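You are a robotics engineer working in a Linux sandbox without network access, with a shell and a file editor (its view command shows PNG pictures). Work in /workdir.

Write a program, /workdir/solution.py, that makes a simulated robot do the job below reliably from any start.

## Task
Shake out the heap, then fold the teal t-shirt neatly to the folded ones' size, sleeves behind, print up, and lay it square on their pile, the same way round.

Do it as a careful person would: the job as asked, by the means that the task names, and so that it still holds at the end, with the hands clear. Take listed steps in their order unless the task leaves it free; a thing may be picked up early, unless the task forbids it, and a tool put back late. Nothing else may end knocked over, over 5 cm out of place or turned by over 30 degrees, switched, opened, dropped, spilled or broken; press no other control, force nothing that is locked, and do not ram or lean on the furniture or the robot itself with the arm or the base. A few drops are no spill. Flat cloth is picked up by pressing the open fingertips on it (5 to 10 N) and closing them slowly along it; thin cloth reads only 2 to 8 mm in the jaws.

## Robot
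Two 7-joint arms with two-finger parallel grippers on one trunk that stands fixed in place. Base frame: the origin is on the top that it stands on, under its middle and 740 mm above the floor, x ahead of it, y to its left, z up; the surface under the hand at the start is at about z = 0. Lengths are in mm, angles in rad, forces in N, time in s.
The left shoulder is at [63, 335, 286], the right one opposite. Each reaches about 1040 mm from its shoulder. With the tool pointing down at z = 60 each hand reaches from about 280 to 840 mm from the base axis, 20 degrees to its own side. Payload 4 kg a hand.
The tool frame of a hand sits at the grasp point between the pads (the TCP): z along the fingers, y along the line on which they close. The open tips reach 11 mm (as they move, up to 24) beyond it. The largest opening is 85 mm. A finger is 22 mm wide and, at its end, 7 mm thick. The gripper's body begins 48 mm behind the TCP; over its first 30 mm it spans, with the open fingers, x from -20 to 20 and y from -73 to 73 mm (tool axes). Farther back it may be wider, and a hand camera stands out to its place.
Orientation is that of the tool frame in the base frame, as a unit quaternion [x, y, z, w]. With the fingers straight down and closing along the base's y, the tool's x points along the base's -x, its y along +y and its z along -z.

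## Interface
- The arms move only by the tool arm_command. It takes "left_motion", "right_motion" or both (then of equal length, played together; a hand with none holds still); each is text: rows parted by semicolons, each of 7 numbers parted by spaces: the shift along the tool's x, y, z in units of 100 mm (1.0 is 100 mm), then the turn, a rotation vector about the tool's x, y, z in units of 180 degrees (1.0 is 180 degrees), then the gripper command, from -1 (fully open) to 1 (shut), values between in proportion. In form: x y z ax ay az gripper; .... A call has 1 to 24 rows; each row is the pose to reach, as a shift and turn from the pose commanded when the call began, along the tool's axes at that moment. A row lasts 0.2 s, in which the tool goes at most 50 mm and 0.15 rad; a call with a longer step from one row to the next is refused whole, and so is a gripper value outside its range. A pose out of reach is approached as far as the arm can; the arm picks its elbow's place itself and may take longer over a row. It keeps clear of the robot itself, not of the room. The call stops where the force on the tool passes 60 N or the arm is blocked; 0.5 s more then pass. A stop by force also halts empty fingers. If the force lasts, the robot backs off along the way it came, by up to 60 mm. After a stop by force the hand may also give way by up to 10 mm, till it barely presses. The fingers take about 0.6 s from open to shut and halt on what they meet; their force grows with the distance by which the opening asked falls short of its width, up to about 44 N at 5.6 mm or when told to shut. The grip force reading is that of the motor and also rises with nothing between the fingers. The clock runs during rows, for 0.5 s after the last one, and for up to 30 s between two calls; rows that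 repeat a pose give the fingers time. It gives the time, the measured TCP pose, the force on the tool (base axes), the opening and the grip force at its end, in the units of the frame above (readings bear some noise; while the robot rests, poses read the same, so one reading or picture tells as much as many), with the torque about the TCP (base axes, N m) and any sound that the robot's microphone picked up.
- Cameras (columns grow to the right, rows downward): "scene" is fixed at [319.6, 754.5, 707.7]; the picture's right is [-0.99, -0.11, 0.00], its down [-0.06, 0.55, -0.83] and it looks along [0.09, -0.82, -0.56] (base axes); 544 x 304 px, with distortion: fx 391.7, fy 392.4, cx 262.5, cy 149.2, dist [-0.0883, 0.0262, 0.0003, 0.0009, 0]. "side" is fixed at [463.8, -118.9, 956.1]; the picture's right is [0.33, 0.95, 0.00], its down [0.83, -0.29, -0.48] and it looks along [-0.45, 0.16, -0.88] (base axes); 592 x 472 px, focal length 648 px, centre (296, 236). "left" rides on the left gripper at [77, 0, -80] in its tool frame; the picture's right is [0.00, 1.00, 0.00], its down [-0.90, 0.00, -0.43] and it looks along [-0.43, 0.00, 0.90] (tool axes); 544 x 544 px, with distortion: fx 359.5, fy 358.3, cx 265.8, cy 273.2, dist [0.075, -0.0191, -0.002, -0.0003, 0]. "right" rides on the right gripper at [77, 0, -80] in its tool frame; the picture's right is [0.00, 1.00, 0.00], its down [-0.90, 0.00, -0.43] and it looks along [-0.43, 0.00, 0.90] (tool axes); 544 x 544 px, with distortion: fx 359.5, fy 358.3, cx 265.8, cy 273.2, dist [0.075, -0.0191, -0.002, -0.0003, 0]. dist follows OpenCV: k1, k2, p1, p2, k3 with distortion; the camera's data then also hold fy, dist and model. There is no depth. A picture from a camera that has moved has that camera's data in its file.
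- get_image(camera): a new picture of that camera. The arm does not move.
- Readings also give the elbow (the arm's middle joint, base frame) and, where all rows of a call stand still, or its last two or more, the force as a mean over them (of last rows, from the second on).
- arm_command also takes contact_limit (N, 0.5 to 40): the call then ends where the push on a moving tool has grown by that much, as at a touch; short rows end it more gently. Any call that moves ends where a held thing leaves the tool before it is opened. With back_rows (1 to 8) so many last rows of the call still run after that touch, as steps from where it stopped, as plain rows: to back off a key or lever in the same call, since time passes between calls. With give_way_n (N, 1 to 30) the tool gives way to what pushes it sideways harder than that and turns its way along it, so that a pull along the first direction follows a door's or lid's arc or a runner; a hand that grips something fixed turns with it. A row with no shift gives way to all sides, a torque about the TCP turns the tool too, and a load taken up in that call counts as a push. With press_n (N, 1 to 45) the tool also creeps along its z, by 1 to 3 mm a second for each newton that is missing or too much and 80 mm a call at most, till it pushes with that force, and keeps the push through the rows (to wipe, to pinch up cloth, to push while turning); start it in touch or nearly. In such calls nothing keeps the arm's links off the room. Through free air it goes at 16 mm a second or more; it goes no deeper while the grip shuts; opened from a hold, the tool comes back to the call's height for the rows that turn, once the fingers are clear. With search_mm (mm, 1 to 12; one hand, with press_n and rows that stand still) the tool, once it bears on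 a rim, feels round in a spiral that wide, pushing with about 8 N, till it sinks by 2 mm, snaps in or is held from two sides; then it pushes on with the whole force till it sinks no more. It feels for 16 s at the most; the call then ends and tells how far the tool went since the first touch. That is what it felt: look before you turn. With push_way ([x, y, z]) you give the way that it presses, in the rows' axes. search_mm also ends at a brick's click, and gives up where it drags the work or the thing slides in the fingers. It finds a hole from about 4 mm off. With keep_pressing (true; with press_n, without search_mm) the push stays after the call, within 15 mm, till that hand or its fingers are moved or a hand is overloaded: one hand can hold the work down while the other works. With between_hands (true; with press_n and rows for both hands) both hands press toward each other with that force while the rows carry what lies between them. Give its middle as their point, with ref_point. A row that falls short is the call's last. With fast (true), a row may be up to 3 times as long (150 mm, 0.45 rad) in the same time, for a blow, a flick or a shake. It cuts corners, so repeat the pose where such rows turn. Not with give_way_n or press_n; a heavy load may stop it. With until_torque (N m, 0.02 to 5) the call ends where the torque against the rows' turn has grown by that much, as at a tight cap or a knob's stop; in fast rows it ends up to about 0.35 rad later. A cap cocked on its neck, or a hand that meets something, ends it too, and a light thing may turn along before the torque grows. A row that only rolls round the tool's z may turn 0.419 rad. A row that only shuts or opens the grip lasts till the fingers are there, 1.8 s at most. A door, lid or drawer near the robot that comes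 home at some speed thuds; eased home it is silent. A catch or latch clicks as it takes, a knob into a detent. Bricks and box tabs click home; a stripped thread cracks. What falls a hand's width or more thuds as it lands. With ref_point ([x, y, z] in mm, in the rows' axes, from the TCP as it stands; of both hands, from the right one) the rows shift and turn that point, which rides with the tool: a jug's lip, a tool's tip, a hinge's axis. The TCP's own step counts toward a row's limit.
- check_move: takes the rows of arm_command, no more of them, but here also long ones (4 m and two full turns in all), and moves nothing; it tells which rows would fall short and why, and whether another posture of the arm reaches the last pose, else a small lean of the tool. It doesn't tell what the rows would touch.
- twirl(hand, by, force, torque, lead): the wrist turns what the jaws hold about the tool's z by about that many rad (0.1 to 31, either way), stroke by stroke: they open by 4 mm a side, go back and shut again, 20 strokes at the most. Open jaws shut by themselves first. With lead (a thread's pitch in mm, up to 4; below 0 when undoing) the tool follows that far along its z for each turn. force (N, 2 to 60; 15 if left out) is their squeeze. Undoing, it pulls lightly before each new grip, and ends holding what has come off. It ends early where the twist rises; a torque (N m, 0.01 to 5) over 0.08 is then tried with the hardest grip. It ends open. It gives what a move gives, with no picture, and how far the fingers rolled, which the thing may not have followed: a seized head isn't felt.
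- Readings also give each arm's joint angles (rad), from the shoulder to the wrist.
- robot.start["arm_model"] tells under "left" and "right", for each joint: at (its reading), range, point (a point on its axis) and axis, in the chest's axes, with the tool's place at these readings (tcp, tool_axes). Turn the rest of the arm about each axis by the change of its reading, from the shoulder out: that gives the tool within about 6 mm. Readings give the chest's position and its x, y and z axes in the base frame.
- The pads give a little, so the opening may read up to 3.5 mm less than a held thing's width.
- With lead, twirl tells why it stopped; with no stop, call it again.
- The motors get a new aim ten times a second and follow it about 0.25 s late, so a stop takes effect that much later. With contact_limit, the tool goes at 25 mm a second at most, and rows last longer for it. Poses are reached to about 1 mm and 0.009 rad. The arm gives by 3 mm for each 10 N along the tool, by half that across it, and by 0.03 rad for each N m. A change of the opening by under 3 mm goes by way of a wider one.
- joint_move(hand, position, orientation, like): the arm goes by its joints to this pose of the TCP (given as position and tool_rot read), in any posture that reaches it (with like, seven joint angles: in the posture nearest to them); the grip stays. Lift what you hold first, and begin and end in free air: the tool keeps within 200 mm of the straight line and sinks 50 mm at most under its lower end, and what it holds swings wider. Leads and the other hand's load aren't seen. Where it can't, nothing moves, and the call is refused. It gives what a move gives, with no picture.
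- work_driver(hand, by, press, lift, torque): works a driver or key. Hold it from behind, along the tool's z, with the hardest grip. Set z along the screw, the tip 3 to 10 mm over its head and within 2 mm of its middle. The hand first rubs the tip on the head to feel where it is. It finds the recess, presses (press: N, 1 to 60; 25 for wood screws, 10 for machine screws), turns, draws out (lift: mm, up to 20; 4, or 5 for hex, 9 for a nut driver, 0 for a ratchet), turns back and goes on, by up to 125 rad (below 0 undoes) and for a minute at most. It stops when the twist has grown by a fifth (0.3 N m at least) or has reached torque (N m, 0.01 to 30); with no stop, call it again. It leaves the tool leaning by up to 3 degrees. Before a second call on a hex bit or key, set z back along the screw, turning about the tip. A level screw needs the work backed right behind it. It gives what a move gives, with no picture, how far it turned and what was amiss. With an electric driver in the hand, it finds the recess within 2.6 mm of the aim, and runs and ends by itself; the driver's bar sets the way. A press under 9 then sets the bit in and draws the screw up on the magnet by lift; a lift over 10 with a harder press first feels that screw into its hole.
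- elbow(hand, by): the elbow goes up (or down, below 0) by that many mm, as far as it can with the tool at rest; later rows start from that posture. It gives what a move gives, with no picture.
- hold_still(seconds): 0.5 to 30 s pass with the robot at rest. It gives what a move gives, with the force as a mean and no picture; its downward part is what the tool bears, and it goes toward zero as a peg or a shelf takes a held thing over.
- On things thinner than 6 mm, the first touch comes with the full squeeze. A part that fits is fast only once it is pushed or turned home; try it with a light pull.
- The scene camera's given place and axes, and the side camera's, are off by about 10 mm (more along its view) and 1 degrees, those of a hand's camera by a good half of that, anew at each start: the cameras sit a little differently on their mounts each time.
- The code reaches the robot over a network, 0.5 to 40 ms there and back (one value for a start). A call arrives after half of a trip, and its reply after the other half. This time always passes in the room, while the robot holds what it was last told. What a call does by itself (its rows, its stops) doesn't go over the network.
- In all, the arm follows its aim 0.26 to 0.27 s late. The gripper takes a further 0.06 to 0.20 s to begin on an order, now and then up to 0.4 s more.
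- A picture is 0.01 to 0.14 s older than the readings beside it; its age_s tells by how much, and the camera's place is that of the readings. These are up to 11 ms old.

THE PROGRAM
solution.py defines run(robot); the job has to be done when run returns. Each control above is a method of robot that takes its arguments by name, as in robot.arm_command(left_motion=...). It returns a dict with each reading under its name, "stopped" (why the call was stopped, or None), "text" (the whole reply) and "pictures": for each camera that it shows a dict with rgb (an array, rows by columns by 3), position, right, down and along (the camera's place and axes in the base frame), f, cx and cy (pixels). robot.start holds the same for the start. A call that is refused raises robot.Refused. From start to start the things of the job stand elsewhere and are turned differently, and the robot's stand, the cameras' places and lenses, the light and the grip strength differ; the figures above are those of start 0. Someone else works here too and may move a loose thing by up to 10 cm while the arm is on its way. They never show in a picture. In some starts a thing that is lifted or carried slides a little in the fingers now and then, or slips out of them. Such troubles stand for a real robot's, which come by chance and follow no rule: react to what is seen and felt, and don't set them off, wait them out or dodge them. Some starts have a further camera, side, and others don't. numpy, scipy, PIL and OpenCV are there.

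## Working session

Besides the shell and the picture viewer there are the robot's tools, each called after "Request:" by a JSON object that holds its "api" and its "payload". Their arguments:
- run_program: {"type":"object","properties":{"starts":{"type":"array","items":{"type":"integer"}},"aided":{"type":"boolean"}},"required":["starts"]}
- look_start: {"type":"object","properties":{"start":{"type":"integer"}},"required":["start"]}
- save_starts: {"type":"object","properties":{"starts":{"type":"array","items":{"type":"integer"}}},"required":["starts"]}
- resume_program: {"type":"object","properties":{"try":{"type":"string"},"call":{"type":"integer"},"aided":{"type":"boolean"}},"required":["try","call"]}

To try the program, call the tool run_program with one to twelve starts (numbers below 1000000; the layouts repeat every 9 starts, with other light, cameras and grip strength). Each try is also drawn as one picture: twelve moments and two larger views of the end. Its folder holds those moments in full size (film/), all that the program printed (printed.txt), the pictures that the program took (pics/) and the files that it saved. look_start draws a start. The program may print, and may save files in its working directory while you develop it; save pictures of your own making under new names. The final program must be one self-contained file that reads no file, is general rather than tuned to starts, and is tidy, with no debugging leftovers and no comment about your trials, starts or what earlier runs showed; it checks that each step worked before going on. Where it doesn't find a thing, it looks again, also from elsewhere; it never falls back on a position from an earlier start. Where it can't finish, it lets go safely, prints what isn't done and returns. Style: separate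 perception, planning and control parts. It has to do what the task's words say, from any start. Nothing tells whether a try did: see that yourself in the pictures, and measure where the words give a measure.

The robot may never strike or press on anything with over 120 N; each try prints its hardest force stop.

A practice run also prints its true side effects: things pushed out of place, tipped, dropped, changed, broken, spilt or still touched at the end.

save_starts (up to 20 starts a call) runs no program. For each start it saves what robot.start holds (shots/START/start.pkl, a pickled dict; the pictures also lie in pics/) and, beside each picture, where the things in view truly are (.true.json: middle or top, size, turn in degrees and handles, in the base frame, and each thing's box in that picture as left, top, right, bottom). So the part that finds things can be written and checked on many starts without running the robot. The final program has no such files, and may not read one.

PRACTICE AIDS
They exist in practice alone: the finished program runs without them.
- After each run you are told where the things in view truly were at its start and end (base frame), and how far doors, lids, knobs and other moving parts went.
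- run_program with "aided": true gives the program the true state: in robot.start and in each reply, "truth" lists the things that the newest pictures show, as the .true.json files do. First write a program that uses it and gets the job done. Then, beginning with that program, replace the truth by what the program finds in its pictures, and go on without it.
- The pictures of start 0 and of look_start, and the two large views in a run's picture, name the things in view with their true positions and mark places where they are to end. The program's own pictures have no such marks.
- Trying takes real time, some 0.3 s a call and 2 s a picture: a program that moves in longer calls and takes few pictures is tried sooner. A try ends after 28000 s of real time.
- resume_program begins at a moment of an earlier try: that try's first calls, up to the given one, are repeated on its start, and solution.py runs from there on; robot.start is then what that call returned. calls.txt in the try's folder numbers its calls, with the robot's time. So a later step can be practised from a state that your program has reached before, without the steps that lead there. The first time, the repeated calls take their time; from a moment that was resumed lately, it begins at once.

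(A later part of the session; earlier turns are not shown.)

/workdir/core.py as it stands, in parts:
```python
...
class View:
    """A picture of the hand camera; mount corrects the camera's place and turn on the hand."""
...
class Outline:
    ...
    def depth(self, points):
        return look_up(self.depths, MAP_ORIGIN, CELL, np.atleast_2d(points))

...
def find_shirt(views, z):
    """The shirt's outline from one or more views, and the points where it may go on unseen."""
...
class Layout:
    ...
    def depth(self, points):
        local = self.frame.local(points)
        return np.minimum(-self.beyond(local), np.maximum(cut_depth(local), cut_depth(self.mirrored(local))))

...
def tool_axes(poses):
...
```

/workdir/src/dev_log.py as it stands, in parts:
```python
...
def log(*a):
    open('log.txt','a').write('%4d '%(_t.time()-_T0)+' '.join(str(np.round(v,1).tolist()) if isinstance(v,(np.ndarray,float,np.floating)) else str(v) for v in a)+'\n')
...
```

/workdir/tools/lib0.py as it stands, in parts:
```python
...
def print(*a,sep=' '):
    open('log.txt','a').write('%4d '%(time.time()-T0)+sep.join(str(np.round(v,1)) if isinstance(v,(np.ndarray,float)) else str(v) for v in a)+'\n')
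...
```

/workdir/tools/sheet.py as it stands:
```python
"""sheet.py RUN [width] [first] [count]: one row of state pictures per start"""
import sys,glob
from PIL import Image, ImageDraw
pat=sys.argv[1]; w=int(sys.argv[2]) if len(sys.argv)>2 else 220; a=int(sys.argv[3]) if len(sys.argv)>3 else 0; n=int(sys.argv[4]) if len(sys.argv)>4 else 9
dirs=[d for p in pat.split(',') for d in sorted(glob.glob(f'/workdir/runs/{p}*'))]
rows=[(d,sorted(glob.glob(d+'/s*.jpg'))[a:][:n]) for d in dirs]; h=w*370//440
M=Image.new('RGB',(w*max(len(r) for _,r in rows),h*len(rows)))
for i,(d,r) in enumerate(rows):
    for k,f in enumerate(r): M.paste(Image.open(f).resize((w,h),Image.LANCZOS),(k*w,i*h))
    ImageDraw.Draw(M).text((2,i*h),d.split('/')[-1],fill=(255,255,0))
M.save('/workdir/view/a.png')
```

```bash
cd /workdir; for s in 2 4 5 6; do echo == $s; grep -v "hardest press" runs/011_start$s/log.txt | cut -c1-230 | head -70; done
```

```text
== 2
  26   box [183.6, 535.3] 28.0 214.1 176.4
  26   box [184.7, 531.8] 29.1 217.5 175.0
  34 LOOK 1 t28 cov 0.20 m 0.58 fl 0 views 2 open 0.2 top 111.0 elR [171.8, -296.8, 690.8] elL [167.9, 249.6, 684.7]
  77  pinch  False 7s ('l', [99, -30, 28, -246, 10, -24], 0.1, 6.3)
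  77 TROUBLE Trouble('the pinch missed')
 124 LOOK 2 t42 cov 0.19 m 0.58 fl 0 views 1 open 0.2 top 111.0 elR [176.7, -294.7, 692.7] elL [119.7, 350.0, 703.6]
 190  pinch  False 8s ('l', [292, 84, 26, -238, 0, 0], 0.0, 5.3)
 190 TROUBLE Trouble('the pinch missed')
 229 LOOK 3 t57 cov 0.19 m 0.56 fl 0 views 2 open 0.2 top 110.0 elR [173.0, -297.0, 689.4] elL [184.1, 250.0, 677.9]
 261  pinch  False 6s ('l', [282, 80, 33, -236, 0, 0], 0.1, -0.4)
 261 TROUBLE Trouble('the pinch missed')
 301 LOOK 4 t69 cov 0.19 m 0.56 fl 0 views 1 open 0.2 top 109.0 elR [172.2, -296.6, 688.1] elL [154.2, 365.4, 693.6]
 329  pinch  False 6s ('l', [280, 83, 28, -232, 0, 0], 0.1, 1.5)
 329 TROUBLE Trouble('the pinch missed')
 366 LOOK 5 t82 cov 0.19 m 0.55 fl 0 views 2 open 0.2 top 108.0 elR [169.7, -300.3, 689.6] elL [193.0, 249.1, 677.8]
 418  pinch  True 9s ('l', [109, -34, 29, -241, 13, -23], 1.5, 6.9)
 569 LOOK 6 t109 cov 0.40 m 0.75 fl 0 views 1 open 0.4 top 44.0 elR [173.1, -299.8, 688.5] elL [34.6, 260.7, 701.0]
 726  pinch corners True 17s ('l', [454, 400, 27, -171, 0, 0], 5.2, 7.3) ('r', [378, -17, 26, -184, 0, -1], 2.1, 6.2)
 777   play ['contact_limit'] stopped in row 5 (right hand): the force on the tool changed by as much as was asked; the commanded pose now lies on the row's line, as far along as the tool got | stopped in row 5 (right hand): the f
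 786   stretch 426 -> 485 [4.6, 2.1] [-0.1, 2.7, 0.3]
 923 LOOK 7 t145 cov 0.57 m 0.87 fl 3256 views 1 open 0.6 top 30.0 elR [172.1, -300.1, 690.9] elL [120.6, 354.7, 703.0]
1077  pinch hem-sleeve False 18s ('l', [402, 40, 30, -220, -8, 6], 4.8, 5.9) ('r', [600, -89, 26, -178, 0, 0], 0.0, 7.0)
1077 TROUBLE Trouble('the pinch missed')
1113 TROUBLE Trouble('the shirt could not be spread out')
1113 END 166.2 mount [-4.4, 2.1, -2.6, 0.1, -0.4, 0.1] {'name': 'teal t-shirt', 'centre': [526.0, 164.0, 8.0], 'corners': [[458.0, 330.0, 18.0], [391.0, 34.0, 16.0], [607.0, -104.0, 2.0], [600.0, 408.0, 7.0]], 'top_z': 30.0, 'own_
== 4
  26   box [140.6, 524.0] 15.8 217.6 177.4
  26   box [141.3, 519.5] 16.8 217.1 177.1
  30 LOOK 1 t26 cov 0.20 m 0.56 fl 0 views 1 open 0.2 top 111.0 elR [170.2, -296.7, 690.0] elL [94.2, 330.2, 705.8]
 139  pinch  True 13s ('l', [282, 73, 27, -269, 0, 0], 2.4, 6.4)
 295 LOOK 2 t57 cov 0.34 m 0.55 fl 680 views 1 open 0.4 top 44.0 elR [170.4, -302.1, 691.3] elL [116.3, 354.9, 703.7]
 426  pinch corners False 17s ('l', [430, 403, 27, -180, 0, 0], 0.0, 6.1) ('r', [389, -46, 26, -176, -1, 0], 0.1, 7.2)
 426 TROUBLE Trouble('the pinch missed')
 470 LOOK 3 t80 cov 0.35 m 0.56 fl 776 views 1 open 0.4 top 44.0 elR [171.1, -301.6, 694.7] elL [113.0, 351.4, 703.3]
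 577  pinch corners True 14s ('l', [432, 398, 27, -178, 0, 0], 1.5, 6.7) ('r', [387, -45, 26, -173, 0, 0], 2.4, 5.9)
 610 TROUBLE Trouble('the cloth slipped out of the jaws')
 665 LOOK 4 t104 cov 0.15 m 0.45 fl 0 views 1 open 0.2 top 112.0 elR [176.4, -301.6, 690.7] elL [118.9, 353.8, 701.1]
 771  pinch  True 12s ('l', [348, 6, 27, -208, 0, 1], 3.1, 8.0)
 956 LOOK 5 t134 cov 0.34 m 0.63 fl 888 views 1 open 0.4 top 55.0 elR [172.5, -303.4, 688.6] elL [34.6, 275.6, 702.7]
1066  pinch corners True 16s ('l', [430, 404, 28, -199, 0, 0], 3.8, 6.1) ('r', [528, -1, 27, -104, 0, 0], 5.2, 7.8)
1112   play ['contact_limit'] stopped in row 4 (right hand): the force on the tool changed by as much as was asked; the commanded pose now lies on the row's line, as far along as the tool got | stopped in row 4 (right hand): the f
1117   stretch 417 -> 451 [3.8, 3.2] [0.6, 1.7, -0.4]
1213 LOOK 6 t169 cov 0.69 m 0.95 fl 992 views 1 open 0.7 top 32.0 elR [171.5, -302.2, 690.6] elL [110.2, 346.5, 702.3]
1290  pinch hem True 15s ('l', [342, 227, 26, -171, 0, 0], 2.6, 5.9) ('r', [386, -55, 27, -171, 0, 0], 4.3, 6.1)
1320   play ['contact_limit'] stopped in row 2 (left hand): the force on the tool changed by as much as was asked; the commanded pose now lies on the row's line, as far along as the tool got | stopped in row 2 (left hand): the for
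1324   stretch 284 -> 298 [2.6, 4.5] [0.5, 2.5, 0.2]
1392 LOOK 7 t203 cov 0.87 m 0.93 fl 3628 views 1 open 0.9 top 25.0 elR [176.9, -310.5, 691.2] elL [112.4, 346.4, 703.3]
1455  pinch sleeve-sleeve False 12s ('l', [334, 321, 26, -166, 0, 0], 0.5, 6.3) ('r', [327, -91, 28, -208, 0, 0], 2.1, 5.3)
1455 TROUBLE Trouble('the pinch missed')
1479 TROUBLE Trouble('the shirt could not be spread out')
1479 END 219.5 mount [2.4, 2.3, -0.9, 0.1, 0.4, 0.3] {'name': 'teal t-shirt', 'centre': [437.0, 93.0, 4.0], 'corners': [[330.0, 335.0, 8.0], [315.0, -94.0, 4.0], [631.0, -57.0, 6.0], [619.0, 250.0, 9.0]], 'top_z': 25.0, 'own_corne
== 5
  30   box [117.5, 516.3] 14.7 215.2 176.9
  30   box [117.9, 512.4] 14.5 217.7 176.4
  35 LOOK 1 t28 cov 0.20 m 0.54 fl 0 views 1 open 0.2 top 111.0 elR [171.3, -305.0, 690.6] elL [87.9, 336.0, 705.5]
  89  pinch  True 9s ('l', [283, 76, 27, -91, 0, 0], 2.2, 8.1)
 269 LOOK 2 t56 cov 0.35 m 0.62 fl 680 views 1 open 0.4 top 41.0 elR [170.3, -305.3, 689.4] elL [79.4, 325.1, 706.7]
 388  pinch corners True 14s ('l', [440, 412, 26, -195, 0, 0], 2.9, 7.0) ('r', [526, -4, 29, -134, 0, 0], 7.3, 7.2)
 469   play ['contact_limit'] stopped in row 4 (right hand): the force on the tool changed by as much as was asked; the commanded pose now lies on the row's line, as far along as the tool got | stopped in row 4 (right hand): the f
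 479   stretch 422 -> 468 [2.9, 4.0] [0.2, 3.5, -1.1]
 616 LOOK 3 t92 cov 0.64 m 0.92 fl 1052 views 1 open 0.7 top 29.0 elR [173.9, -306.0, 691.6] elL [79.3, 320.5, 707.9]
 679  pinch hem True 13s ('l', [384, 283, 26, -186, 0, 0], 2.3, 7.2) ('r', [360, -1, 27, -185, 0, 0], 2.5, 5.6)
 715   play ['contact_limit'] stopped in row 3 (left hand): the force on the tool changed by as much as was asked; the commanded pose now lies on the row's line, as far along as the tool got | stopped in row 3 (left hand): the for
 720   stretch 284 -> 306 [2.3, 2.5] [-0.4, 2.6, 0.0]
 839 LOOK 4 t123 cov 0.80 m 0.87 fl 3340 views 1 open 0.8 top 30.0 elR [170.7, -309.3, 689.8] elL [76.1, 322.0, 707.5]
 955  pinch corners True 14s ('l', [362, 311, 27, -173, 0, 0], 3.2, 5.7) ('r', [606, -46, 29, -152, -9, -5], 2.9, 6.4)
1009   play ['contact_limit'] stopped in row 6 (left hand): the force on the tool changed by as much as was asked; the commanded pose now lies on the row's line, as far along as the tool got | stopped in row 6 (left hand): the for
1014   stretch 431 -> 514 [3.4, 2.9] [0.7, 2.4, -0.2]
1101 LOOK 5 t157 cov 0.63 m 0.94 fl 3652 views 1 open 0.6 top 29.0 elR [181.6, -314.9, 690.4] elL [68.6, 325.8, 706.2]
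1166  pinch hem-sleeve True 13s ('l', [365, 15, 26, -42, 0, 0], 2.0, 6.3) ('r', [607, -84, 28, -202, -9, 4], 2.4, 5.3)
1213   play ['contact_limit'] stopped in row 7 (left hand): the force on the tool changed by as much as was asked; the commanded pose now lies on the row's line, as far along as the tool got | stopped in row 7 (left hand): the for
1217   stretch 256 -> 362 [2.0, 2.1] [0.7, 1.7, -0.7]
1295   ELBOW [258.9, -357.6, 654.6] [466.2, -192.2, 178.4, -201.9, -0.3, 0.3, 30.0]
1295 TROUBLE Trouble('stopped in row 6 (right hand): the arm was blocked (upper arm on something outside); the commanded pose is now the measured one')
1295 END 192.3 mount [0.6, 3.5, 1.8, -0.2, 0.2, 0.1] {'name': 'teal t-shirt', 'centre': [536.0, 150.0, 7.0], 'corners': [[427.0, 304.0, 2.0], [356.0, 1.0, 2.0], [624.0, -93.0, 8.0], [622.0, 407.0, 3.0]], 'top_z': 29.0, 'own_corner
== 6
  27   box [154.3, 531.5] 15.9 217.7 177.7
  27   box [155.6, 526.9] 16.5 218.5 178.6
  31 LOOK 1 t26 cov 0.20 m 0.58 fl 0 views 1 open 0.2 top 111.0 elR [173.8, -300.5, 691.4] elL [93.5, 332.7, 707.4]
  72  pinch  False 7s ('l', [93, -38, 28, -243, 12, -23], 0.0, 5.6)
  72 TROUBLE Trouble('the pinch missed')
 119 LOOK 2 t39 cov 0.20 m 0.57 fl 0 views 1 open 0.2 top 110.0 elR [174.4, -300.7, 688.7] elL [90.5, 331.7, 705.0]
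 212  pinch  False 12s ('l', [287, 82, 26, -240, 0, 0], 0.3, 6.2)
 212 TROUBLE Trouble('the pinch missed')
 250 LOOK 3 t55 cov 0.20 m 0.59 fl 0 views 1 open 0.2 top 110.0 elR [173.5, -298.4, 689.2] elL [84.6, 332.7, 707.1]
 284  pinch  False 6s ('l', [280, 83, 27, -235, 0, 0], 0.0, 3.0)
 284 TROUBLE Trouble('the pinch missed')
 319 LOOK 4 t66 cov 0.19 m 0.61 fl 0 views 1 open 0.2 top 109.0 elR [175.1, -300.3, 686.7] elL [91.7, 329.5, 706.6]
 367  pinch  True 7s ('l', [276, 80, 29, -232, 0, 0], 1.3, 8.3)
 741 LOOK 5 t90 cov 0.37 m 0.73 fl 0 views 1 open 0.4 top 36.0 elR [174.1, -301.3, 690.0] elL [127.7, 354.3, 701.3]
 892  pinch corners True 14s ('l', [429, 406, 27, -191, 0, 0], 2.0, 8.3) ('r', [379, 13, 28, -205, 0, -1], 2.5, 6.0)
 946   play ['contact_limit'] stopped in row 4 (left hand): the force on the tool changed by as much as was asked; the commanded pose now lies on the row's line, as far along as the tool got | stopped in row 4 (left hand): the for
 952   stretch 392 -> 434 [2.0, 2.5] [0.2, 2.3, 0.6]
1051 LOOK 6 t123 cov 0.52 m 0.85 fl 0 views 1 open 0.5 top 48.0 elR [179.8, -304.5, 687.8] elL [91.6, 341.5, 705.6]
1154  pinch hem-sleeve False 16s ('l', [384, 19, 26, -237, 0, 1], 0.0, 6.9) ('r', [621, -84, 27, -138, -8, -7], 1.4, 5.1)
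1154 TROUBLE Trouble('the pinch missed')
1180 LOOK 7 t144 cov 0.52 m 0.86 fl 0 views 1 open 0.5 top 47.0 elR [174.6, -305.1, 691.0] elL [90.9, 339.5, 706.2]
1251  pinch hem-sleeve False 13s ('l', [386, 18, 26, -229, 0, 0], 0.0, 6.8) ('r', [608, -95, 28, -175, -10, -1], 1.1, 6.0)
1251 TROUBLE Trouble('the pinch missed')
1274 TROUBLE Trouble('the shirt could not be spread out')
1274 END 160.3 mount [-0.3, 1.2, 12.2, -0.1, 0.3, 0.3] {'name': 'teal t-shirt', 'centre': [534.0, 145.0, 8.0], 'corners': [[399.0, 229.0, 7.0], [374.0, 10.0, 2.0], [618.0, -105.0, 2.0], [597.0, 356.0, 7.0]], 'top_z': 47.0, 'own_co
```

```bash
cd /workdir; python3 tools/sheet.py 011_start4,011_start5,011_start6,011_start7,011_start8,011_start9 260 0 7; ls runs/011_start4
```

```text
calls.txt
film
film.png
log.txt
pics
printed.txt
s01.jpg
s01.pkl
s02.jpg
s02.pkl
s03.jpg
s03.pkl
s04.jpg
s04.pkl
s05.jpg
s05.pkl
s06.jpg
s06.pkl
s07.jpg
s07.pkl
solution.py
```

View /workdir/view/a.png

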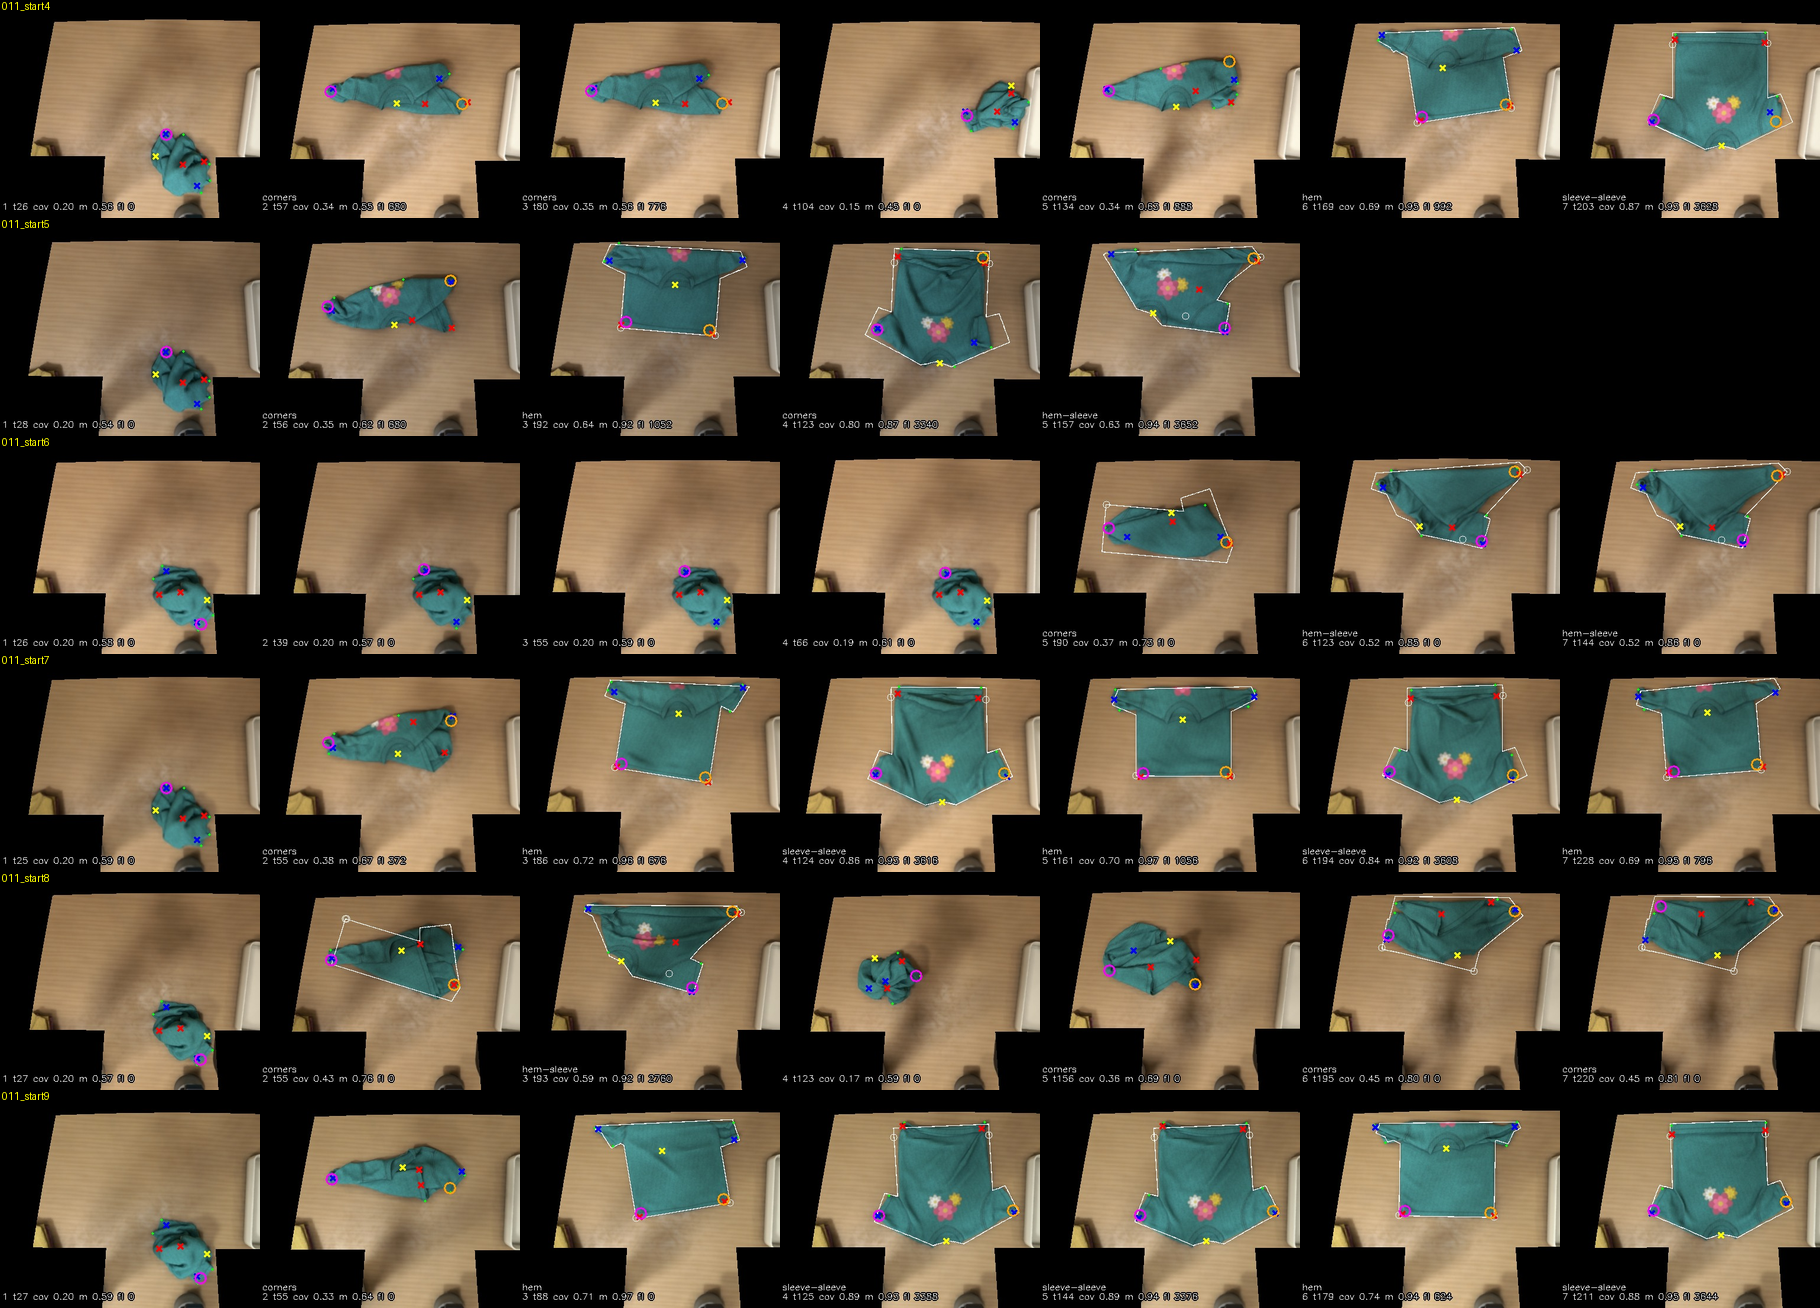

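```bash
cd /workdir; for s in 7 8 9 12 13; do echo == $s; grep -v "hardest press" runs/011_start$s/log.txt | grep -v contact_limit | cut -c1-170 | head -70; done
```

```text
== 7
  29   box [159.3, 524.2] 8.3 218.5 176.8
  29   box [159.2, 519.6] 7.8 218.3 176.9
  33 LOOK 1 t25 cov 0.20 m 0.59 fl 0 views 1 open 0.2 top 111.0 elR [171.7, -298.9, 689.4] elL [91.6, 330.6, 706.7]
 143  pinch  True 12s ('l', [282, 76, 27, -91, 0, 0], 2.2, 5.5)
 294 LOOK 2 t55 cov 0.38 m 0.67 fl 372 views 1 open 0.4 top 43.0 elR [168.9, -296.9, 690.3] elL [80.5, 326.0, 702.7]
 360  pinch corners True 11s ('l', [439, 408, 28, -197, 0, 0], 2.5, 6.0) ('r', [515, -5, 28, -184, 0, 0], 1.9, 7.5)
 419   stretch 420 -> 463 [2.5, 1.9] [-0.7, 2.2, -0.6]
 526 LOOK 3 t86 cov 0.72 m 0.96 fl 676 views 1 open 0.7 top 26.0 elR [179.9, -305.9, 689.3] elL [74.6, 326.3, 703.9]
 680  pinch hem True 18s ('l', [363, 296, 26, -189, 0, 0], 2.1, 5.9) ('r', [318, 16, 26, -189, 0, 0], 1.7, 5.6)
 735   stretch 286 -> 319 [2.1, 1.2] [-0.5, 1.6, -0.4]
 819 TROUBLE Trouble('the cloth slipped out of the jaws')
 862 LOOK 4 t124 cov 0.86 m 0.93 fl 3616 views 1 open 0.9 top 33.0 elR [175.4, -306.7, 688.7] elL [75.3, 325.0, 706.7]
1008  pinch sleeve-sleeve True 18s ('l', [337, 315, 26, -173, 0, 0], 1.5, 5.8) ('r', [336, -121, 26, -197, -1, 0], 2.5, 5.3)
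1100   stretch 433 -> 507 [0.9, 2.5] [0.3, 2.6, -0.2]
1182 LOOK 5 t161 cov 0.70 m 0.97 fl 1056 views 1 open 0.7 top 26.0 elR [176.9, -317.0, 688.0] elL [73.6, 318.4, 705.5]
1257  pinch hem True 15s ('l', [336, 290, 26, -179, 0, 0], 2.5, 8.3) ('r', [337, 13, 26, -180, 0, 0], 2.1, 5.9)
1291   stretch 277 -> 298 [2.5, 2.1] [0.1, 2.1, -0.9]
1358 LOOK 6 t194 cov 0.84 m 0.92 fl 3608 views 1 open 0.8 top 28.0 elR [170.6, -314.8, 690.5] elL [71.4, 320.8, 708.3]
1428  pinch sleeve-sleeve True 13s ('l', [341, 334, 26, -167, 0, 0], 2.4, 5.5) ('r', [327, -82, 29, -198, 0, -1], 2.6, 6.5)
1468   stretch 413 -> 466 [2.4, 2.6] [0.1, 1.8, -0.5]
1535 LOOK 7 t228 cov 0.69 m 0.95 fl 796 views 1 open 0.7 top 32.0 elR [180.7, -321.8, 689.0] elL [70.0, 319.6, 707.2]
1607  pinch hem True 18s ('l', [342, 250, 27, -175, 0, 0], 2.9, 6.2) ('r', [368, -26, 26, -175, 0, 0], 2.3, 6.5)
1633   stretch 281 -> 302 [2.9, 2.3] [0.6, 2.5, 0.5]
1685 TROUBLE Trouble('the shirt could not be spread out')
1685 END 262.4 mount [-0.0, 4.9, -0.5, -0.2, -0.1, 0.1] {'name': 'teal t-shirt', 'centre': [527.0, 135.0, 7.0], 'corners': [[328.0, 264.0, 7.0], [357.0, -48.0, 5.0], [640
== 8
  26   box [149.2, 541.7] 10.4 217.5 176.8
  26   box [149.4, 536.6] 11.4 217.0 177.7
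  30 LOOK 1 t27 cov 0.20 m 0.57 fl 0 views 1 open 0.2 top 111.0 elR [175.6, -304.2, 691.6] elL [84.4, 333.6, 705.3]
  80  pinch  True 10s ('l', [102, -32, 28, -244, 11, -23], 1.7, 5.8)
 241 LOOK 2 t55 cov 0.43 m 0.76 fl 0 views 1 open 0.4 top 37.0 elR [173.8, -307.0, 690.9] elL [128.6, 359.8, 698.4]
 394  pinch corners True 18s ('l', [436, 396, 28, -145, 0, 0], 2.2, 7.8) ('r', [362, -16, 27, -207, 0, -1], 3.8, 5.5)
 455   stretch 424 -> 521 [2.2, 3.8] [0.9, 2.7, -0.9]
 568 LOOK 3 t93 cov 0.59 m 0.92 fl 2760 views 1 open 0.6 top 28.0 elR [174.9, -293.9, 689.5] elL [103.2, 332.9, 706.1]
 683  pinch hem-sleeve True 14s ('l', [344, 52, 26, -237, 0, 0], 1.9, 6.4) ('r', [607, -78, 29, -154, 0, 0], 6.7, 5.8)
 749 TROUBLE Trouble('the cloth slipped out of the jaws')
 834 LOOK 4 t123 cov 0.17 m 0.59 fl 0 views 1 open 0.2 top 101.0 elR [168.8, -297.8, 691.5] elL [24.9, 261.3, 698.2]
1033  pinch  True 16s ('l', [389, 179, 29, -179, 0, 0], 6.0, 5.8)
1163 LOOK 5 t156 cov 0.36 m 0.69 fl 0 views 1 open 0.4 top 75.0 elR [172.7, -294.9, 691.3] elL [13.0, 207.7, 687.6]
1309  pinch corners True 19s ('l', [400, 401, 29, -144, 0, 0], 6.0, 5.7) ('r', [359, 118, 28, -224, 0, -1], 4.8, 7.1)
1358   stretch 290 -> 389 [3.1, 2.4] [0.3, 1.6, 0.0]
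1433 LOOK 6 t195 cov 0.45 m 0.80 fl 0 views 1 open 0.5 top 44.0 elR [151.6, -246.8, 687.3] elL [6.9, 200.3, 681.4]
1537  pinch corners False 19s ('l', [523, 340, 26, -152, 0, 0], 0.1, 6.3) ('r', [610, -87, 27, -164, -10, -3], 5.0, 6.3)
1537 TROUBLE Trouble('the pinch missed')
1562 LOOK 7 t220 cov 0.45 m 0.81 fl 0 views 1 open 0.5 top 45.0 elR [160.1, -245.0, 685.4] elL [-0.5, 193.9, 680.1]
1747  pinch corners True 18s ('l', [623, 295, 32, -198, -10, 3], 4.3, 5.6) ('r', [615, -82, 27, -162, -10, -4], 2.3, 6.6)
1775   stretch 381 -> 422 [2.3, 2.3] [0.6, 1.4, -0.5]
1829 TROUBLE Trouble('the shirt could not be spread out')
1829 END 255.4 mount [5.8, 3.4, -4.9, -0.2, 0.2, 0.1] {'name': 'teal t-shirt', 'centre': [577.0, 143.0, 10.0], 'corners': [[507.0, 350.0, 3.0], [589.0, -87.0, 2.0], [632.
== 9
  27   box [171.5, 534.6] 20.3 216.0 177.2
  27   box [172.8, 531.0] 21.4 218.5 177.7
  32 LOOK 1 t27 cov 0.20 m 0.59 fl 0 views 1 open 0.2 top 111.0 elR [175.8, -294.5, 690.9] elL [81.0, 334.6, 704.7]
  74  pinch  True 8s ('l', [98, -34, 28, -244, 11, -23], 1.5, 9.0)
 260 LOOK 2 t55 cov 0.33 m 0.64 fl 0 views 1 open 0.4 top 47.0 elR [171.1, -298.3, 690.8] elL [20.6, 246.4, 697.3]
 356  pinch corners True 12s ('l', [437, 396, 28, -141, -1, 0], 2.2, 7.0) ('r', [409, -1, 26, -261, 0, 0], 2.8, 7.9)
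 434   stretch 402 -> 469 [2.0, 2.8] [0.0, 1.3, -1.3]
 558 LOOK 3 t88 cov 0.71 m 0.97 fl 0 views 1 open 0.7 top 28.0 elR [179.7, -314.7, 687.5] elL [113.9, 353.9, 704.4]
 753  pinch hem True 17s ('l', [322, 228, 27, -171, 0, 0], 5.9, 7.3) ('r', [366, -49, 26, -170, 0, 0], 2.4, 6.4)
 819   stretch 286 -> 312 [1.5, 2.4] [0.3, 2.0, -0.4]
 946 LOOK 4 t125 cov 0.89 m 0.93 fl 3388 views 1 open 0.9 top 33.0 elR [175.9, -316.8, 692.1] elL [96.0, 348.6, 704.4]
1030  pinch sleeve-sleeve False 14s ('l', [312, 303, 26, -168, 0, 0], 0.0, 5.8) ('r', [331, -149, 26, -194, 0, 0], 0.0, 5.8)
1030 TROUBLE Trouble('the pinch missed')
1059 MOVED shirt basket [361.0, -305.0, 25.0] [360.0, -313.0, 25.0]
1060 LOOK 5 t144 cov 0.89 m 0.94 fl 3376 views 1 open 0.9 top 33.0 elR [181.8, -315.4, 689.2] elL [117.1, 349.2, 705.4]
1139  pinch sleeve-sleeve True 14s ('l', [313, 300, 26, -167, 0, 0], 1.8, 5.7) ('r', [327, -148, 26, -199, 0, 0], 1.9, 7.9)
1179   stretch 453 -> 508 [1.8, 1.9] [0.4, 2.1, -1.2]
1254 LOOK 6 t179 cov 0.74 m 0.94 fl 624 views 1 open 0.7 top 27.0 elR [181.6, -325.3, 685.9] elL [89.3, 335.9, 705.0]
1317  pinch hem True 13s ('l', [331, 284, 26, -182, 0, 0], 1.7, 6.1) ('r', [321, -4, 26, -181, 0, 0], 3.1, 5.6)
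1348   stretch 295 -> 311 [1.7, 3.1] [0.4, 1.8, -0.1]
1415 LOOK 7 t211 cov 0.88 m 0.95 fl 3644 views 1 open 0.9 top 23.0 elR [175.7, -320.8, 689.8] elL [94.8, 328.2, 703.0]
1458  pinch sleeve-sleeve True 10s ('l', [332, 322, 26, -158, 0, 0], 2.1, 5.8) ('r', [362, -124, 26, -185, 0, -1], 2.7, 6.6)
1495   stretch 447 -> 494 [1.7, 2.7] [0.6, 2.4, 0.1]
1553 TROUBLE Trouble('the shirt could not be spread out')
1553 END 238.7 mount [3.2, -0.9, 1.3, -0.1, 0.6, -0.0] {'name': 'teal t-shirt', 'centre': [438.0, 98.0, 5.0], 'corners': [[325.0, 336.0, 5.0], [359.0, -141.0, 7.0], [628.
== 12
  27   box [126.6, 533.6] 20.5 217.4 178.5
  27   box [127.9, 529.5] 21.3 218.8 177.0
  31 LOOK 1 t25 cov 0.20 m 0.57 fl 0 views 1 open 0.2 top 111.0 elR [174.5, -301.7, 688.8] elL [92.6, 332.1, 705.1]
 144  pinch  True 12s ('l', [285, 77, 27, -269, 0, 0], 2.1, 6.6)
 288 LOOK 2 t56 cov 0.35 m 0.64 fl 48 views 1 open 0.4 top 54.0 elR [172.3, -303.5, 690.6] elL [125.3, 356.7, 702.6]
 371  pinch corners False 13s ('l', [440, 406, 26, -221, 0, 0], 2.2, 5.2) ('r', [376, -30, 28, -186, 0, 0], 0.7, 6.9)
 371 TROUBLE Trouble('the pinch missed')
 403 LOOK 3 t74 cov 0.35 m 0.65 fl 96 views 1 open 0.4 top 54.0 elR [176.0, -299.0, 689.6] elL [14.5, 226.8, 690.3]
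 509  pinch corners True 15s ('l', [422, 404, 26, -164, 0, 0], 2.5, 7.9) ('r', [380, -38, 28, -175, 0, -1], 1.6, 7.7)
 566   stretch 446 -> 518 [2.5, 1.6] [0.4, 2.1, -0.3]
 664 LOOK 4 t112 cov 0.63 m 0.94 fl 2888 views 1 open 0.6 top 31.0 elR [178.6, -310.4, 692.3] elL [112.4, 350.4, 706.6]
 759  pinch hem-sleeve True 13s ('l', [332, 67, 27, -230, -7, 8], 1.6, 5.4) ('r', [616, -50, 29, -177, -10, -1], 3.3, 6.5)
 844   stretch 303 -> 358 [1.6, 3.3] [-0.1, 2.8, -0.5]
 962 LOOK 5 t144 cov 0.85 m 0.89 fl 0 views 1 open 0.8 top 32.0 elR [180.0, -332.3, 687.6] elL [74.4, 325.3, 705.9]
1048  pinch sleeve-sleeve True 14s ('l', [612, 263, 29, -226, -7, 7], 3.4, 7.3) ('r', [201, 125, 28, -253, 0, 0], 1.6, 5.9)
1115   stretch 433 -> 492 [2.9, 1.6] [0.1, 2.6, -0.2]
1220 LOOK 6 t177 cov 0.73 m 0.94 fl 0 views 1 open 0.7 top 24.0 elR [156.3, -222.2, 679.0] elL [74.5, 322.6, 705.9]
1265  pinch hem True 10s ('l', [320, 313, 26, -181, 0, 0], 3.2, 7.6) ('r', [318, 35, 26, -181, 0, 0], 2.3, 6.1)
1302   stretch 276 -> 294 [3.2, 2.3] [0.9, 2.4, 0.0]
1368 LOOK 7 t206 cov 0.85 m 0.93 fl 0 views 1 open 0.8 top 34.0 elR [157.9, -227.9, 685.6] elL [76.3, 324.7, 707.1]
1468  pinch sleeve-sleeve False 18s ('l', [384, 326, 29, -189, 0, 0], 6.0, 7.0) ('r', [324, -98, 26, -202, 0, 0], 0.0, 8.4)
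1468 TROUBLE Trouble('the pinch missed')
1488 TROUBLE Trouble('the shirt could not be spread out')
1488 END 226.0 mount [-2.7, 4.4, -6.3, 0.1, -0.2, 0.2] {'name': 'teal t-shirt', 'centre': [445.0, 118.0, 5.0], 'corners': [[319.0, -112.0, 2.0], [619.0, -49.0, 8.0], [626
== 13
  28   box [143.2, 519.0] 16.5 216.1 175.1
  33 LOOK 1 t26 cov 0.20 m 0.56 fl 0 views 1 open 0.2 top 111.0 elR [170.4, -296.6, 688.5] elL [81.5, 335.0, 707.4]
  97  pinch  True 9s ('l', [282, 74, 27, -270, 0, 0], 2.0, 6.2)
 259 LOOK 2 t53 cov 0.32 m 0.56 fl 556 views 1 open 0.4 top 49.0 elR [172.7, -295.9, 690.2] elL [129.6, 360.0, 700.3]
 385  pinch corners True 18s ('l', [437, 404, 28, -184, 0, 0], 2.2, 5.6) ('r', [385, -26, 28, -228, 0, -1], 7.2, 8.8)
 448   stretch 430 -> 489 [2.2, 6.7] [-0.1, 2.7, 0.1]
 552 LOOK 3 t90 cov 0.62 m 0.94 fl 3504 views 1 open 0.6 top 37.0 elR [163.4, -261.6, 690.4] elL [103.0, 345.1, 704.5]
 601  pinch hem-sleeve True 8s ('l', [334, 54, 26, -231, 0, 0], 1.6, 6.5) ('r', [600, -106, 26, -124, 0, -1], 3.3, 6.7)
 659   stretch 309 -> 377 [1.6, 3.3] [0.4, 2.8, -0.2]
 770 LOOK 4 t118 cov 0.79 m 0.85 fl 0 views 1 open 0.8 top 26.0 elR [164.6, -283.5, 689.8] elL [78.3, 330.4, 707.3]
 869  pinch corners True 14s ('l', [633, 210, 27, -236, -6, 8], 1.9, 6.9) ('r', [215, 91, 26, -270, 0, 0], 2.5, 6.1)
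 941   stretch 437 -> 497 [1.9, 2.5] [-0.4, 2.4, -0.9]
1035 LOOK 5 t153 cov 0.69 m 0.94 fl 0 views 1 open 0.7 top 24.0 elR [156.5, -221.5, 680.9] elL [78.7, 328.3, 704.9]
1106  pinch hem True 14s ('l', [342, 284, 27, -181, 0, 0], 2.0, 6.6) ('r', [341, 6, 26, -181, 0, -1], 2.1, 6.0)
1145   stretch 278 -> 308 [2.0, 2.1] [0.0, 2.3, 0.2]
1215 LOOK 6 t186 cov 0.88 m 0.95 fl 0 views 1 open 0.9 top 28.0 elR [156.9, -230.1, 684.0] elL [76.8, 326.2, 704.6]
1283  pinch sleeve-sleeve True 14s ('l', [344, 328, 27, -169, 0, 0], 1.8, 5.5) ('r', [348, -122, 26, -178, 0, 0], 2.3, 7.6)
1345   stretch 447 -> 505 [1.8, 2.3] [-0.1, 1.8, 1.2]
1433 LOOK 7 t220 cov 0.71 m 0.95 fl 0 views 1 open 0.7 top 29.0 elR [164.6, -237.9, 682.1] elL [75.6, 322.3, 707.6]
1465  pinch hem True 10s ('l', [322, 286, 26, -173, 0, 0], 3.0, 8.3) ('r', [354, 2, 27, -172, 0, -1], 2.6, 5.3)
1493   stretch 285 -> 302 [3.0, 2.6] [0.1, 1.8, -0.7]
1548 TROUBLE Trouble('the shirt could not be spread out')
1548 END 246.5 mount [-3.5, -2.5, -2.4, -0.1, -0.5, -0.4] {'name': 'teal t-shirt', 'centre': [519.0, 169.0, 6.0], 'corners': [[304.0, 294.0, 2.0], [349.0, -14.0, 12.0], [
```

```bash
cd /workdir; sed -n 30,62p runs/011_start9/calls.txt | cut -c1-260; ls runs/011_start9/film
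```

```text
30 82.1 s arm_command
31 83.5 s arm_command
32 85.2 s arm_command
33 88.1 s arm_command
34 88.2 s get_image
35 91.4 s arm_command
36 92.4 s arm_command
37 105.5 s arm_command
38 108.3 s arm_command
39 110.0 s arm_command
40 110.7 s arm_command
41 114.0 s arm_command
42 119.8 s arm_command
43 121.2 s arm_command
44 122.9 s arm_command
45 124.8 s arm_command
46 124.8 s get_image
47 128.8 s arm_command
48 130.6 s arm_command
49 139.2 s arm_command
50 140.0 s arm_command
51 141.3 s arm_command
52 142.4 s arm_command
53 144.5 s arm_command
54 144.5 s get_image
55 148.4 s arm_command
56 149.4 s arm_command
57 158.6 s arm_command
58 161.5 s arm_command
59 163.7 s arm_command
60 164.5 s arm_command
61 167.7 s arm_command
62 172.9 s arm_command
00_0s.png
01_16s.png
02_35s.png
03_49s.png
04_68s.png
05_88s.png
06_114s.png
07_139s.png
08_159s.png
09_179s.png
10_222s.png
11_239s.png
```

```bash
cd /workdir; cat > /tmp/ps.py <<'E'
import pickle,re,glob
exec(open('/workdir/core.py').read(),globals())
def load(f):
    d=pickle.load(open(f,'rb')); vs=[]
    for v in d['views']:
        o=View.__new__(View); o.__dict__.update(v); vs.append(o)
    return vs,d
rows=[]
for run in sorted(glob.glob('/workdir/runs/011_*')):
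    n=0;L=open(run+'/log.txt').read().split('\n')
    for i,l in enumerate(L):
        if 'LOOK' in l: n=int(l.split()[2])
        if ' pinch ' in l and 'TROUBLE' not in l:
            vs,d=load(run+'/s%02d.pkl'%n); o,_=find_shirt(vs,3)
            nxt=' '.join(L[i+1:i+6]).split('LOOK')[0]
            for h,p,w,f in re.findall(r"\('(\w)', (\[.*?\]), ([\d.-]+), ([\d.-]+)\)",l):
                p=np.array(eval(p)+[0],float); A=tool_axes(p); tip=p[:3]+24*A[:,2]
                ds=sorted(o.depth(np.array([(tip+s*18*A[:,1])[:2] for s in (1,-1)])))
                rows.append((ds[0],o.depth(tip[:2])[0],ds[1],float(w),float(f),p[2],run[-2:],n,h,'SLIP' if 'slipped' in nxt else ''))
for r in sorted(rows): print('%5.0f %4.0f %4.0f  w%4.1f f%4.1f z%2.0f %s %d %s %s'%r)
E
python3 /tmp/ps.py | column -c 200
```

```text
bash: column: command not found
```

```bash
cd /workdir; python3 /tmp/ps.py | pr -3 -t -w 150
```

```text
  -10	 7   17	 w 1.5 f 6.9 z29 t2 5 l		     -3	  11   23  w 2.5 f 5.3 z26 t7 4 r	       -1   11	 10  w 1.7 f 5.6 z26 t7 3 r SLIP
   -8	 6   11	 w 0.0 f 5.6 z28 t6 1 l		     -3	  13   25  w 0.1 f 6.3 z26 t8 6 l	       -1   12	 26  w 2.1 f 7.1 z28 t0 4 r
   -8	 9    9	 w 2.3 f 7.2 z26 t5 3 l		     -3	  10   22  w 2.4 f 6.4 z27 t4 1 l	       -1   10	 21  w 3.4 f 7.3 z29 12 5 l
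   -7	 8   21	 w 1.9 f 6.4 z26 t8 3 l SLIP	     -3	  11   24  w 2.3 f 7.6 z26 13 6 r	       -1   13	 17  w 3.3 f 6.7 z26 13 3 r
   -6	 9   23	 w 0.0 f 6.1 z27 t4 2 l		     -3	  11   23  w 0.1 f 7.2 z26 t4 2 r	       -1   13	 29  w 5.3 f 6.5 z30 t1 4 l
   -6	10   22	 w 2.3 f 6.6 z27 t8 7 r		     -3	  11   24  w 1.6 f 5.4 z27 12 4 l	       -1   11	 23  w 0.0 f 5.8 z26 t9 4 l
   -6	11   28	 w 6.0 f 5.7 z29 t8 5 l		     -3	  13   24  w 5.4 f 6.8 z28 t3 2 l	       -1   12	 25  w 1.9 f 6.3 z27 t3 1 l
   -6	10   25	 w 2.0 f 8.3 z27 t6 5 l		     -3	   6   12  w 1.6 f 6.8 z28 t0 1 l	       -1   13	 26  w 2.0 f 6.2 z27 13 1 l
   -6	10   23	 w 2.9 f 7.0 z26 t5 2 l		     -3	  11   11  w 1.8 f 6.8 z26 t0 6 r	       -1   13	 26  w 2.2 f 5.5 z27 t7 1 l
   -6	10   25	 w 3.1 f 6.6 z28 t0 5 l		     -3	  13   12  w 3.1 f 5.6 z26 t9 6 r	       -1   15	 24  w 2.2 f 5.6 z28 13 2 l
   -5	10   17	 w 5.1 f 6.8 z27 t1 3 l SLIP	     -3	   8   21  w 2.5 f 6.0 z28 t7 2 l	       -1   15	 19  w 2.3 f 6.5 z26 t7 7 r
   -5	 9   22	 w 0.0 f 5.3 z26 t2 2 l		     -3	  13   25  w 2.2 f 5.2 z26 12 2 l	       -1   15	 23  w 0.7 f 6.9 z28 12 2 r
   -5	11   15	 w 1.7 f 6.1 z26 t9 6 l		     -3	  10   24  w 1.2 f 7.3 z26 t3 3 l	       -1   14	 17  w 2.2 f 7.0 z28 t9 2 l
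   -5	13   13	 w 2.5 f 8.3 z26 t7 5 l		     -3	  14   15  w 3.0 f 8.3 z26 13 7 l	       -1   15	 25  w 7.2 f 8.8 z28 13 2 r
   -5	11   24	 w 1.5 f 6.7 z27 t4 3 l SLIP	     -3	  12   25  w 2.0 f 6.3 z26 t5 5 l	       -1   14	 28  w 3.8 f 5.5 z27 t8 2 r
   -5	13   14	 w 2.0 f 6.0 z26 t0 3 l		     -3	  14   25  w 2.9 f 6.4 z29 t5 4 r	       -0   12	 23  w 2.9 f 7.1 z27 t0 5 r
   -5	 8   17	 w 4.8 f 5.9 z30 t2 7 l		     -3	  11   23  w 1.6 f 7.5 z26 t1 4 r	       -0   14	 22  w 0.0 f 7.0 z26 t2 7 r
   -5	 8   20	 w 0.0 f 6.9 z26 t6 6 l		     -3	  12   26  w 2.5 f 7.9 z26 12 3 l	       -0   15	 26  w 6.5 f 6.3 z30 t3 2 r
   -5	10    7	 w 2.1 f 5.9 z26 t7 3 l SLIP	     -3	  10   22  w 1.8 f 5.7 z26 t9 5 l	       -0   15	 14  w 2.6 f 5.3 z27 13 7 r
   -5	11   25	 w 2.1 f 6.3 z28 t3 4 l		     -2	  14   30  w 1.9 f 7.5 z28 t7 2 r	       -0   12	 26  w 2.2 f 8.1 z27 t5 1 l
   -5	12   14	 w 2.6 f 5.9 z26 t4 6 l		     -2	  14   17  w 2.5 f 5.6 z27 t5 3 r	       -0   12	 25  w 1.6 f 7.7 z28 12 3 r
   -5	13   14	 w 2.1 f 6.0 z26 13 5 r		     -2	  10   24  w 2.1 f 6.6 z27 12 1 l	       -0   16	 21  w 3.8 f 6.1 z28 t4 5 l
   -5	 4   10	 w 0.1 f 6.3 z28 t2 1 l		     -2	  14   27  w 2.5 f 6.1 z26 13 4 r	    	0   12	 20  w 2.1 f 6.4 z31 t1 2 l
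   -4	10    8	 w 2.1 f 5.9 z26 t7 5 r		     -2	  13   16  w 5.9 f 7.3 z27 t9 3 l	    	0   12	 24  w 2.4 f 5.9 z26 t4 3 r SLIP
   -4	 9   24	 w 0.0 f 6.8 z26 t6 7 l		     -2	  12   25  w 0.0 f 3.0 z27 t6 3 l	    	0    3	  6  w 3.3 f 6.5 z29 12 4 r
   -4	11   23	 w 1.3 f 8.3 z29 t6 4 l		     -2	  14   26  w 6.0 f 5.8 z29 t8 4 l	    	0   13	 25  w 2.8 f 7.9 z26 t9 2 r
   -4	13   30	 w 2.1 f 5.3 z28 t4 7 r		     -2	  14   26  w 0.0 f 8.4 z26 12 7 r	    	0   16	 17  w 4.3 f 6.1 z27 t4 6 r
   -4	 7   10	 w 2.0 f 6.6 z27 t0 6 l		     -2	  11   25  w 0.3 f 6.2 z26 t6 2 l	    	0   11	 26  w 2.4 f 5.5 z26 t7 6 l
   -4	 9   20	 w 2.2 f 7.8 z28 t8 2 l		     -2	  11   24  w 1.9 f 7.9 z26 t9 5 r	    	0   14	 27  w 2.1 f 6.2 z26 t2 6 r
   -4	11   13	 w 2.3 f 6.1 z26 12 6 r		     -2	  12   15  w 3.2 f 7.6 z26 12 6 l	    	1   12	 14  w 2.4 f 5.3 z28 t5 5 r
   -4	13   15	 w 1.7 f 6.6 z26 t0 3 r		     -2	  13   25  w 2.6 f 6.5 z29 t7 6 r	    	1   12	 24  w 2.7 f 6.6 z26 t9 7 r
   -4	 7   13	 w 1.7 f 7.6 z28 t1 1 l		     -2	  10   21  w 1.6 f 5.9 z28 12 5 r	    	1   13	 15  w 3.1 f 4.7 z28 t0 2 l
   -4	11   26	 w 0.1 f-0.4 z33 t2 3 l		     -2	  11   22  w 2.1 f 5.8 z26 t9 7 l	    	1   15	 28  w 2.5 f 6.0 z28 t6 5 r
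   -4	10   23	 w 3.2 f 5.7 z27 t5 4 l		     -2	   6   12  w 1.7 f 5.8 z28 t8 1 l	    	1   13	 17  w 2.9 f 6.2 z27 t7 7 l
   -4	10   23	 w 1.5 f 5.8 z26 t7 4 l		     -2	  14   15  w 1.1 f 6.2 z26 t1 3 r SLIP	    	1   13	 21  w 7.3 f 7.2 z29 t5 2 r
   -4	13   31	 w 2.4 f 5.5 z27 t0 7 l		     -2	  13   25  w 1.6 f 6.5 z26 13 3 l	    	1   11	 22  w 1.8 f 5.5 z27 13 6 l
   -4	 8   12	 w 1.5 f 9.0 z28 t9 1 l		     -1	  11   24  w 0.5 f 6.3 z26 t4 7 l	    	1   13	 23  w 5.4 f 6.6 z28 t3 4 r
   -4	12   12	 w 2.4 f 6.4 z26 t9 3 r		     -1	  12   24  w 0.0 f 5.8 z26 t9 4 r	    	2   14	 22  w 4.8 f 7.1 z28 t8 5 r
   -4	11   15	 w 2.0 f 6.6 z27 13 5 l		     -1	   8   19  w 4.2 f 6.5 z29 t0 4 l	    	2   14	 19  w 4.3 f 5.6 z32 t8 7 l
   -4	11   26	 w 0.1 f 1.5 z28 t2 4 l		     -1	  11   25  w 2.2 f 6.8 z28 t3 3 r	    	3   13	 22  w 5.2 f 7.8 z27 t4 5 r
   -4	 9   21	 w 1.1 f 6.0 z28 t6 7 r		     -1	  15   23  w 1.4 f 5.1 z27 t6 6 r	    	3    8	 16  w 6.7 f 5.8 z29 t8 3 r SLIP
   -3	12   21	 w 5.0 f 6.3 z27 t8 6 r		     -1	  12   24  w 3.3 f 6.1 z26 t1 2 r	    	3   17	 27  w 5.2 f 7.3 z27 t2 6 l
   -3	 9   19	 w 1.9 f 6.9 z27 13 4 l		     -1	  11   24  w 2.6 f 5.1 z26 t0 7 r	    	4   11	 23  w 4.4 f 6.1 z31 t0 2 r
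   -3	11   23	 w 3.1 f 8.0 z27 t4 4 l		     -1	  10   21  w 6.0 f 7.0 z29 12 7 l
```

```bash
cd /workdir; tail -1 runs/011_start9/log.txt; python3 - <<'E'
import pickle
d=pickle.load(open('/workdir/runs/011_start9/s04.pkl','rb'))
for k,v in d['things'].items(): print(v)
print(d['truth'])
E
ls shots; ls runs | head -30; cat runs/011_start9/printed.txt
```

```text
1553 END 238.7 mount [3.2, -0.9, 1.3, -0.1, 0.6, -0.0] {'name': 'teal t-shirt', 'centre': [438.0, 98.0, 5.0], 'corners': [[325.0, 336.0, 5.0], [359.0, -141.0, 7.0], [628.0, -55.0, 8.0], [621.0, 260.0, 13.0]], 'top_z': 23.0, 'own_corners': [[602.0, -56.0, 6.0], [589.0, 261.0, 12.0], [321.0, 328.0, 8.0], [353.0, -129.0, 1.0]], 'lies_open': 0.87, 'neck': [246.0, 94.0, 2.0]}
{'name': 'shirt basket', 'centre': [361.0, -305.0, 25.0], 'size': [300.0, 230.0, 50.0], 'yaw': 178.0, 'tilt': 0, 'foot_top_z': [0.0, 50.0]}
{'name': 'folded yellow t-shirt', 'centre': [174.0, 535.0, 31.0], 'size': [189.0, 229.0, 21.0], 'yaw': -70.0, 'tilt': 0, 'foot_top_z': [21.0, 42.0]}
{'name': 'folded pink t-shirt', 'centre': [171.0, 540.0, 10.0], 'size': [189.0, 229.0, 21.0], 'yaw': -73.0, 'tilt': 0, 'foot_top_z': [-2.0, 22.0]}
{'name': 'teal t-shirt', 'centre': [417.0, 81.0, 4.0], 'corners': [[311.0, 319.0, 5.0], [322.0, -154.0, 10.0], [625.0, -57.0, 8.0], [624.0, 222.0, 20.0]], 'top_z': 33.0, 'own_corners': [[607.0, -45.0, 26.0], [615.0, 224.0, 25.0], [311.0, 307.0, 7.0], [322.0, -154.0, 10.0]], 'lies_open': 0.89, 'neck': [226.0, 75.0, 2.0]}
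0
1
2
3
4
5
6
7
8
002_start0
003_start0
004_start0
004_start3
005_start0
005_start2
005_start3
005_start5
006_start3
007_start3
008_start3
009_start3
010_start0
010_start1
010_start2
010_start3
010_start4
010_start5
010_start6
010_start7
010_start8
011_start0
011_start1
011_start12
011_start13
011_start2
011_start3
011_start4
011_start5
011_start6
Not done: the shirt could not be spread out
```

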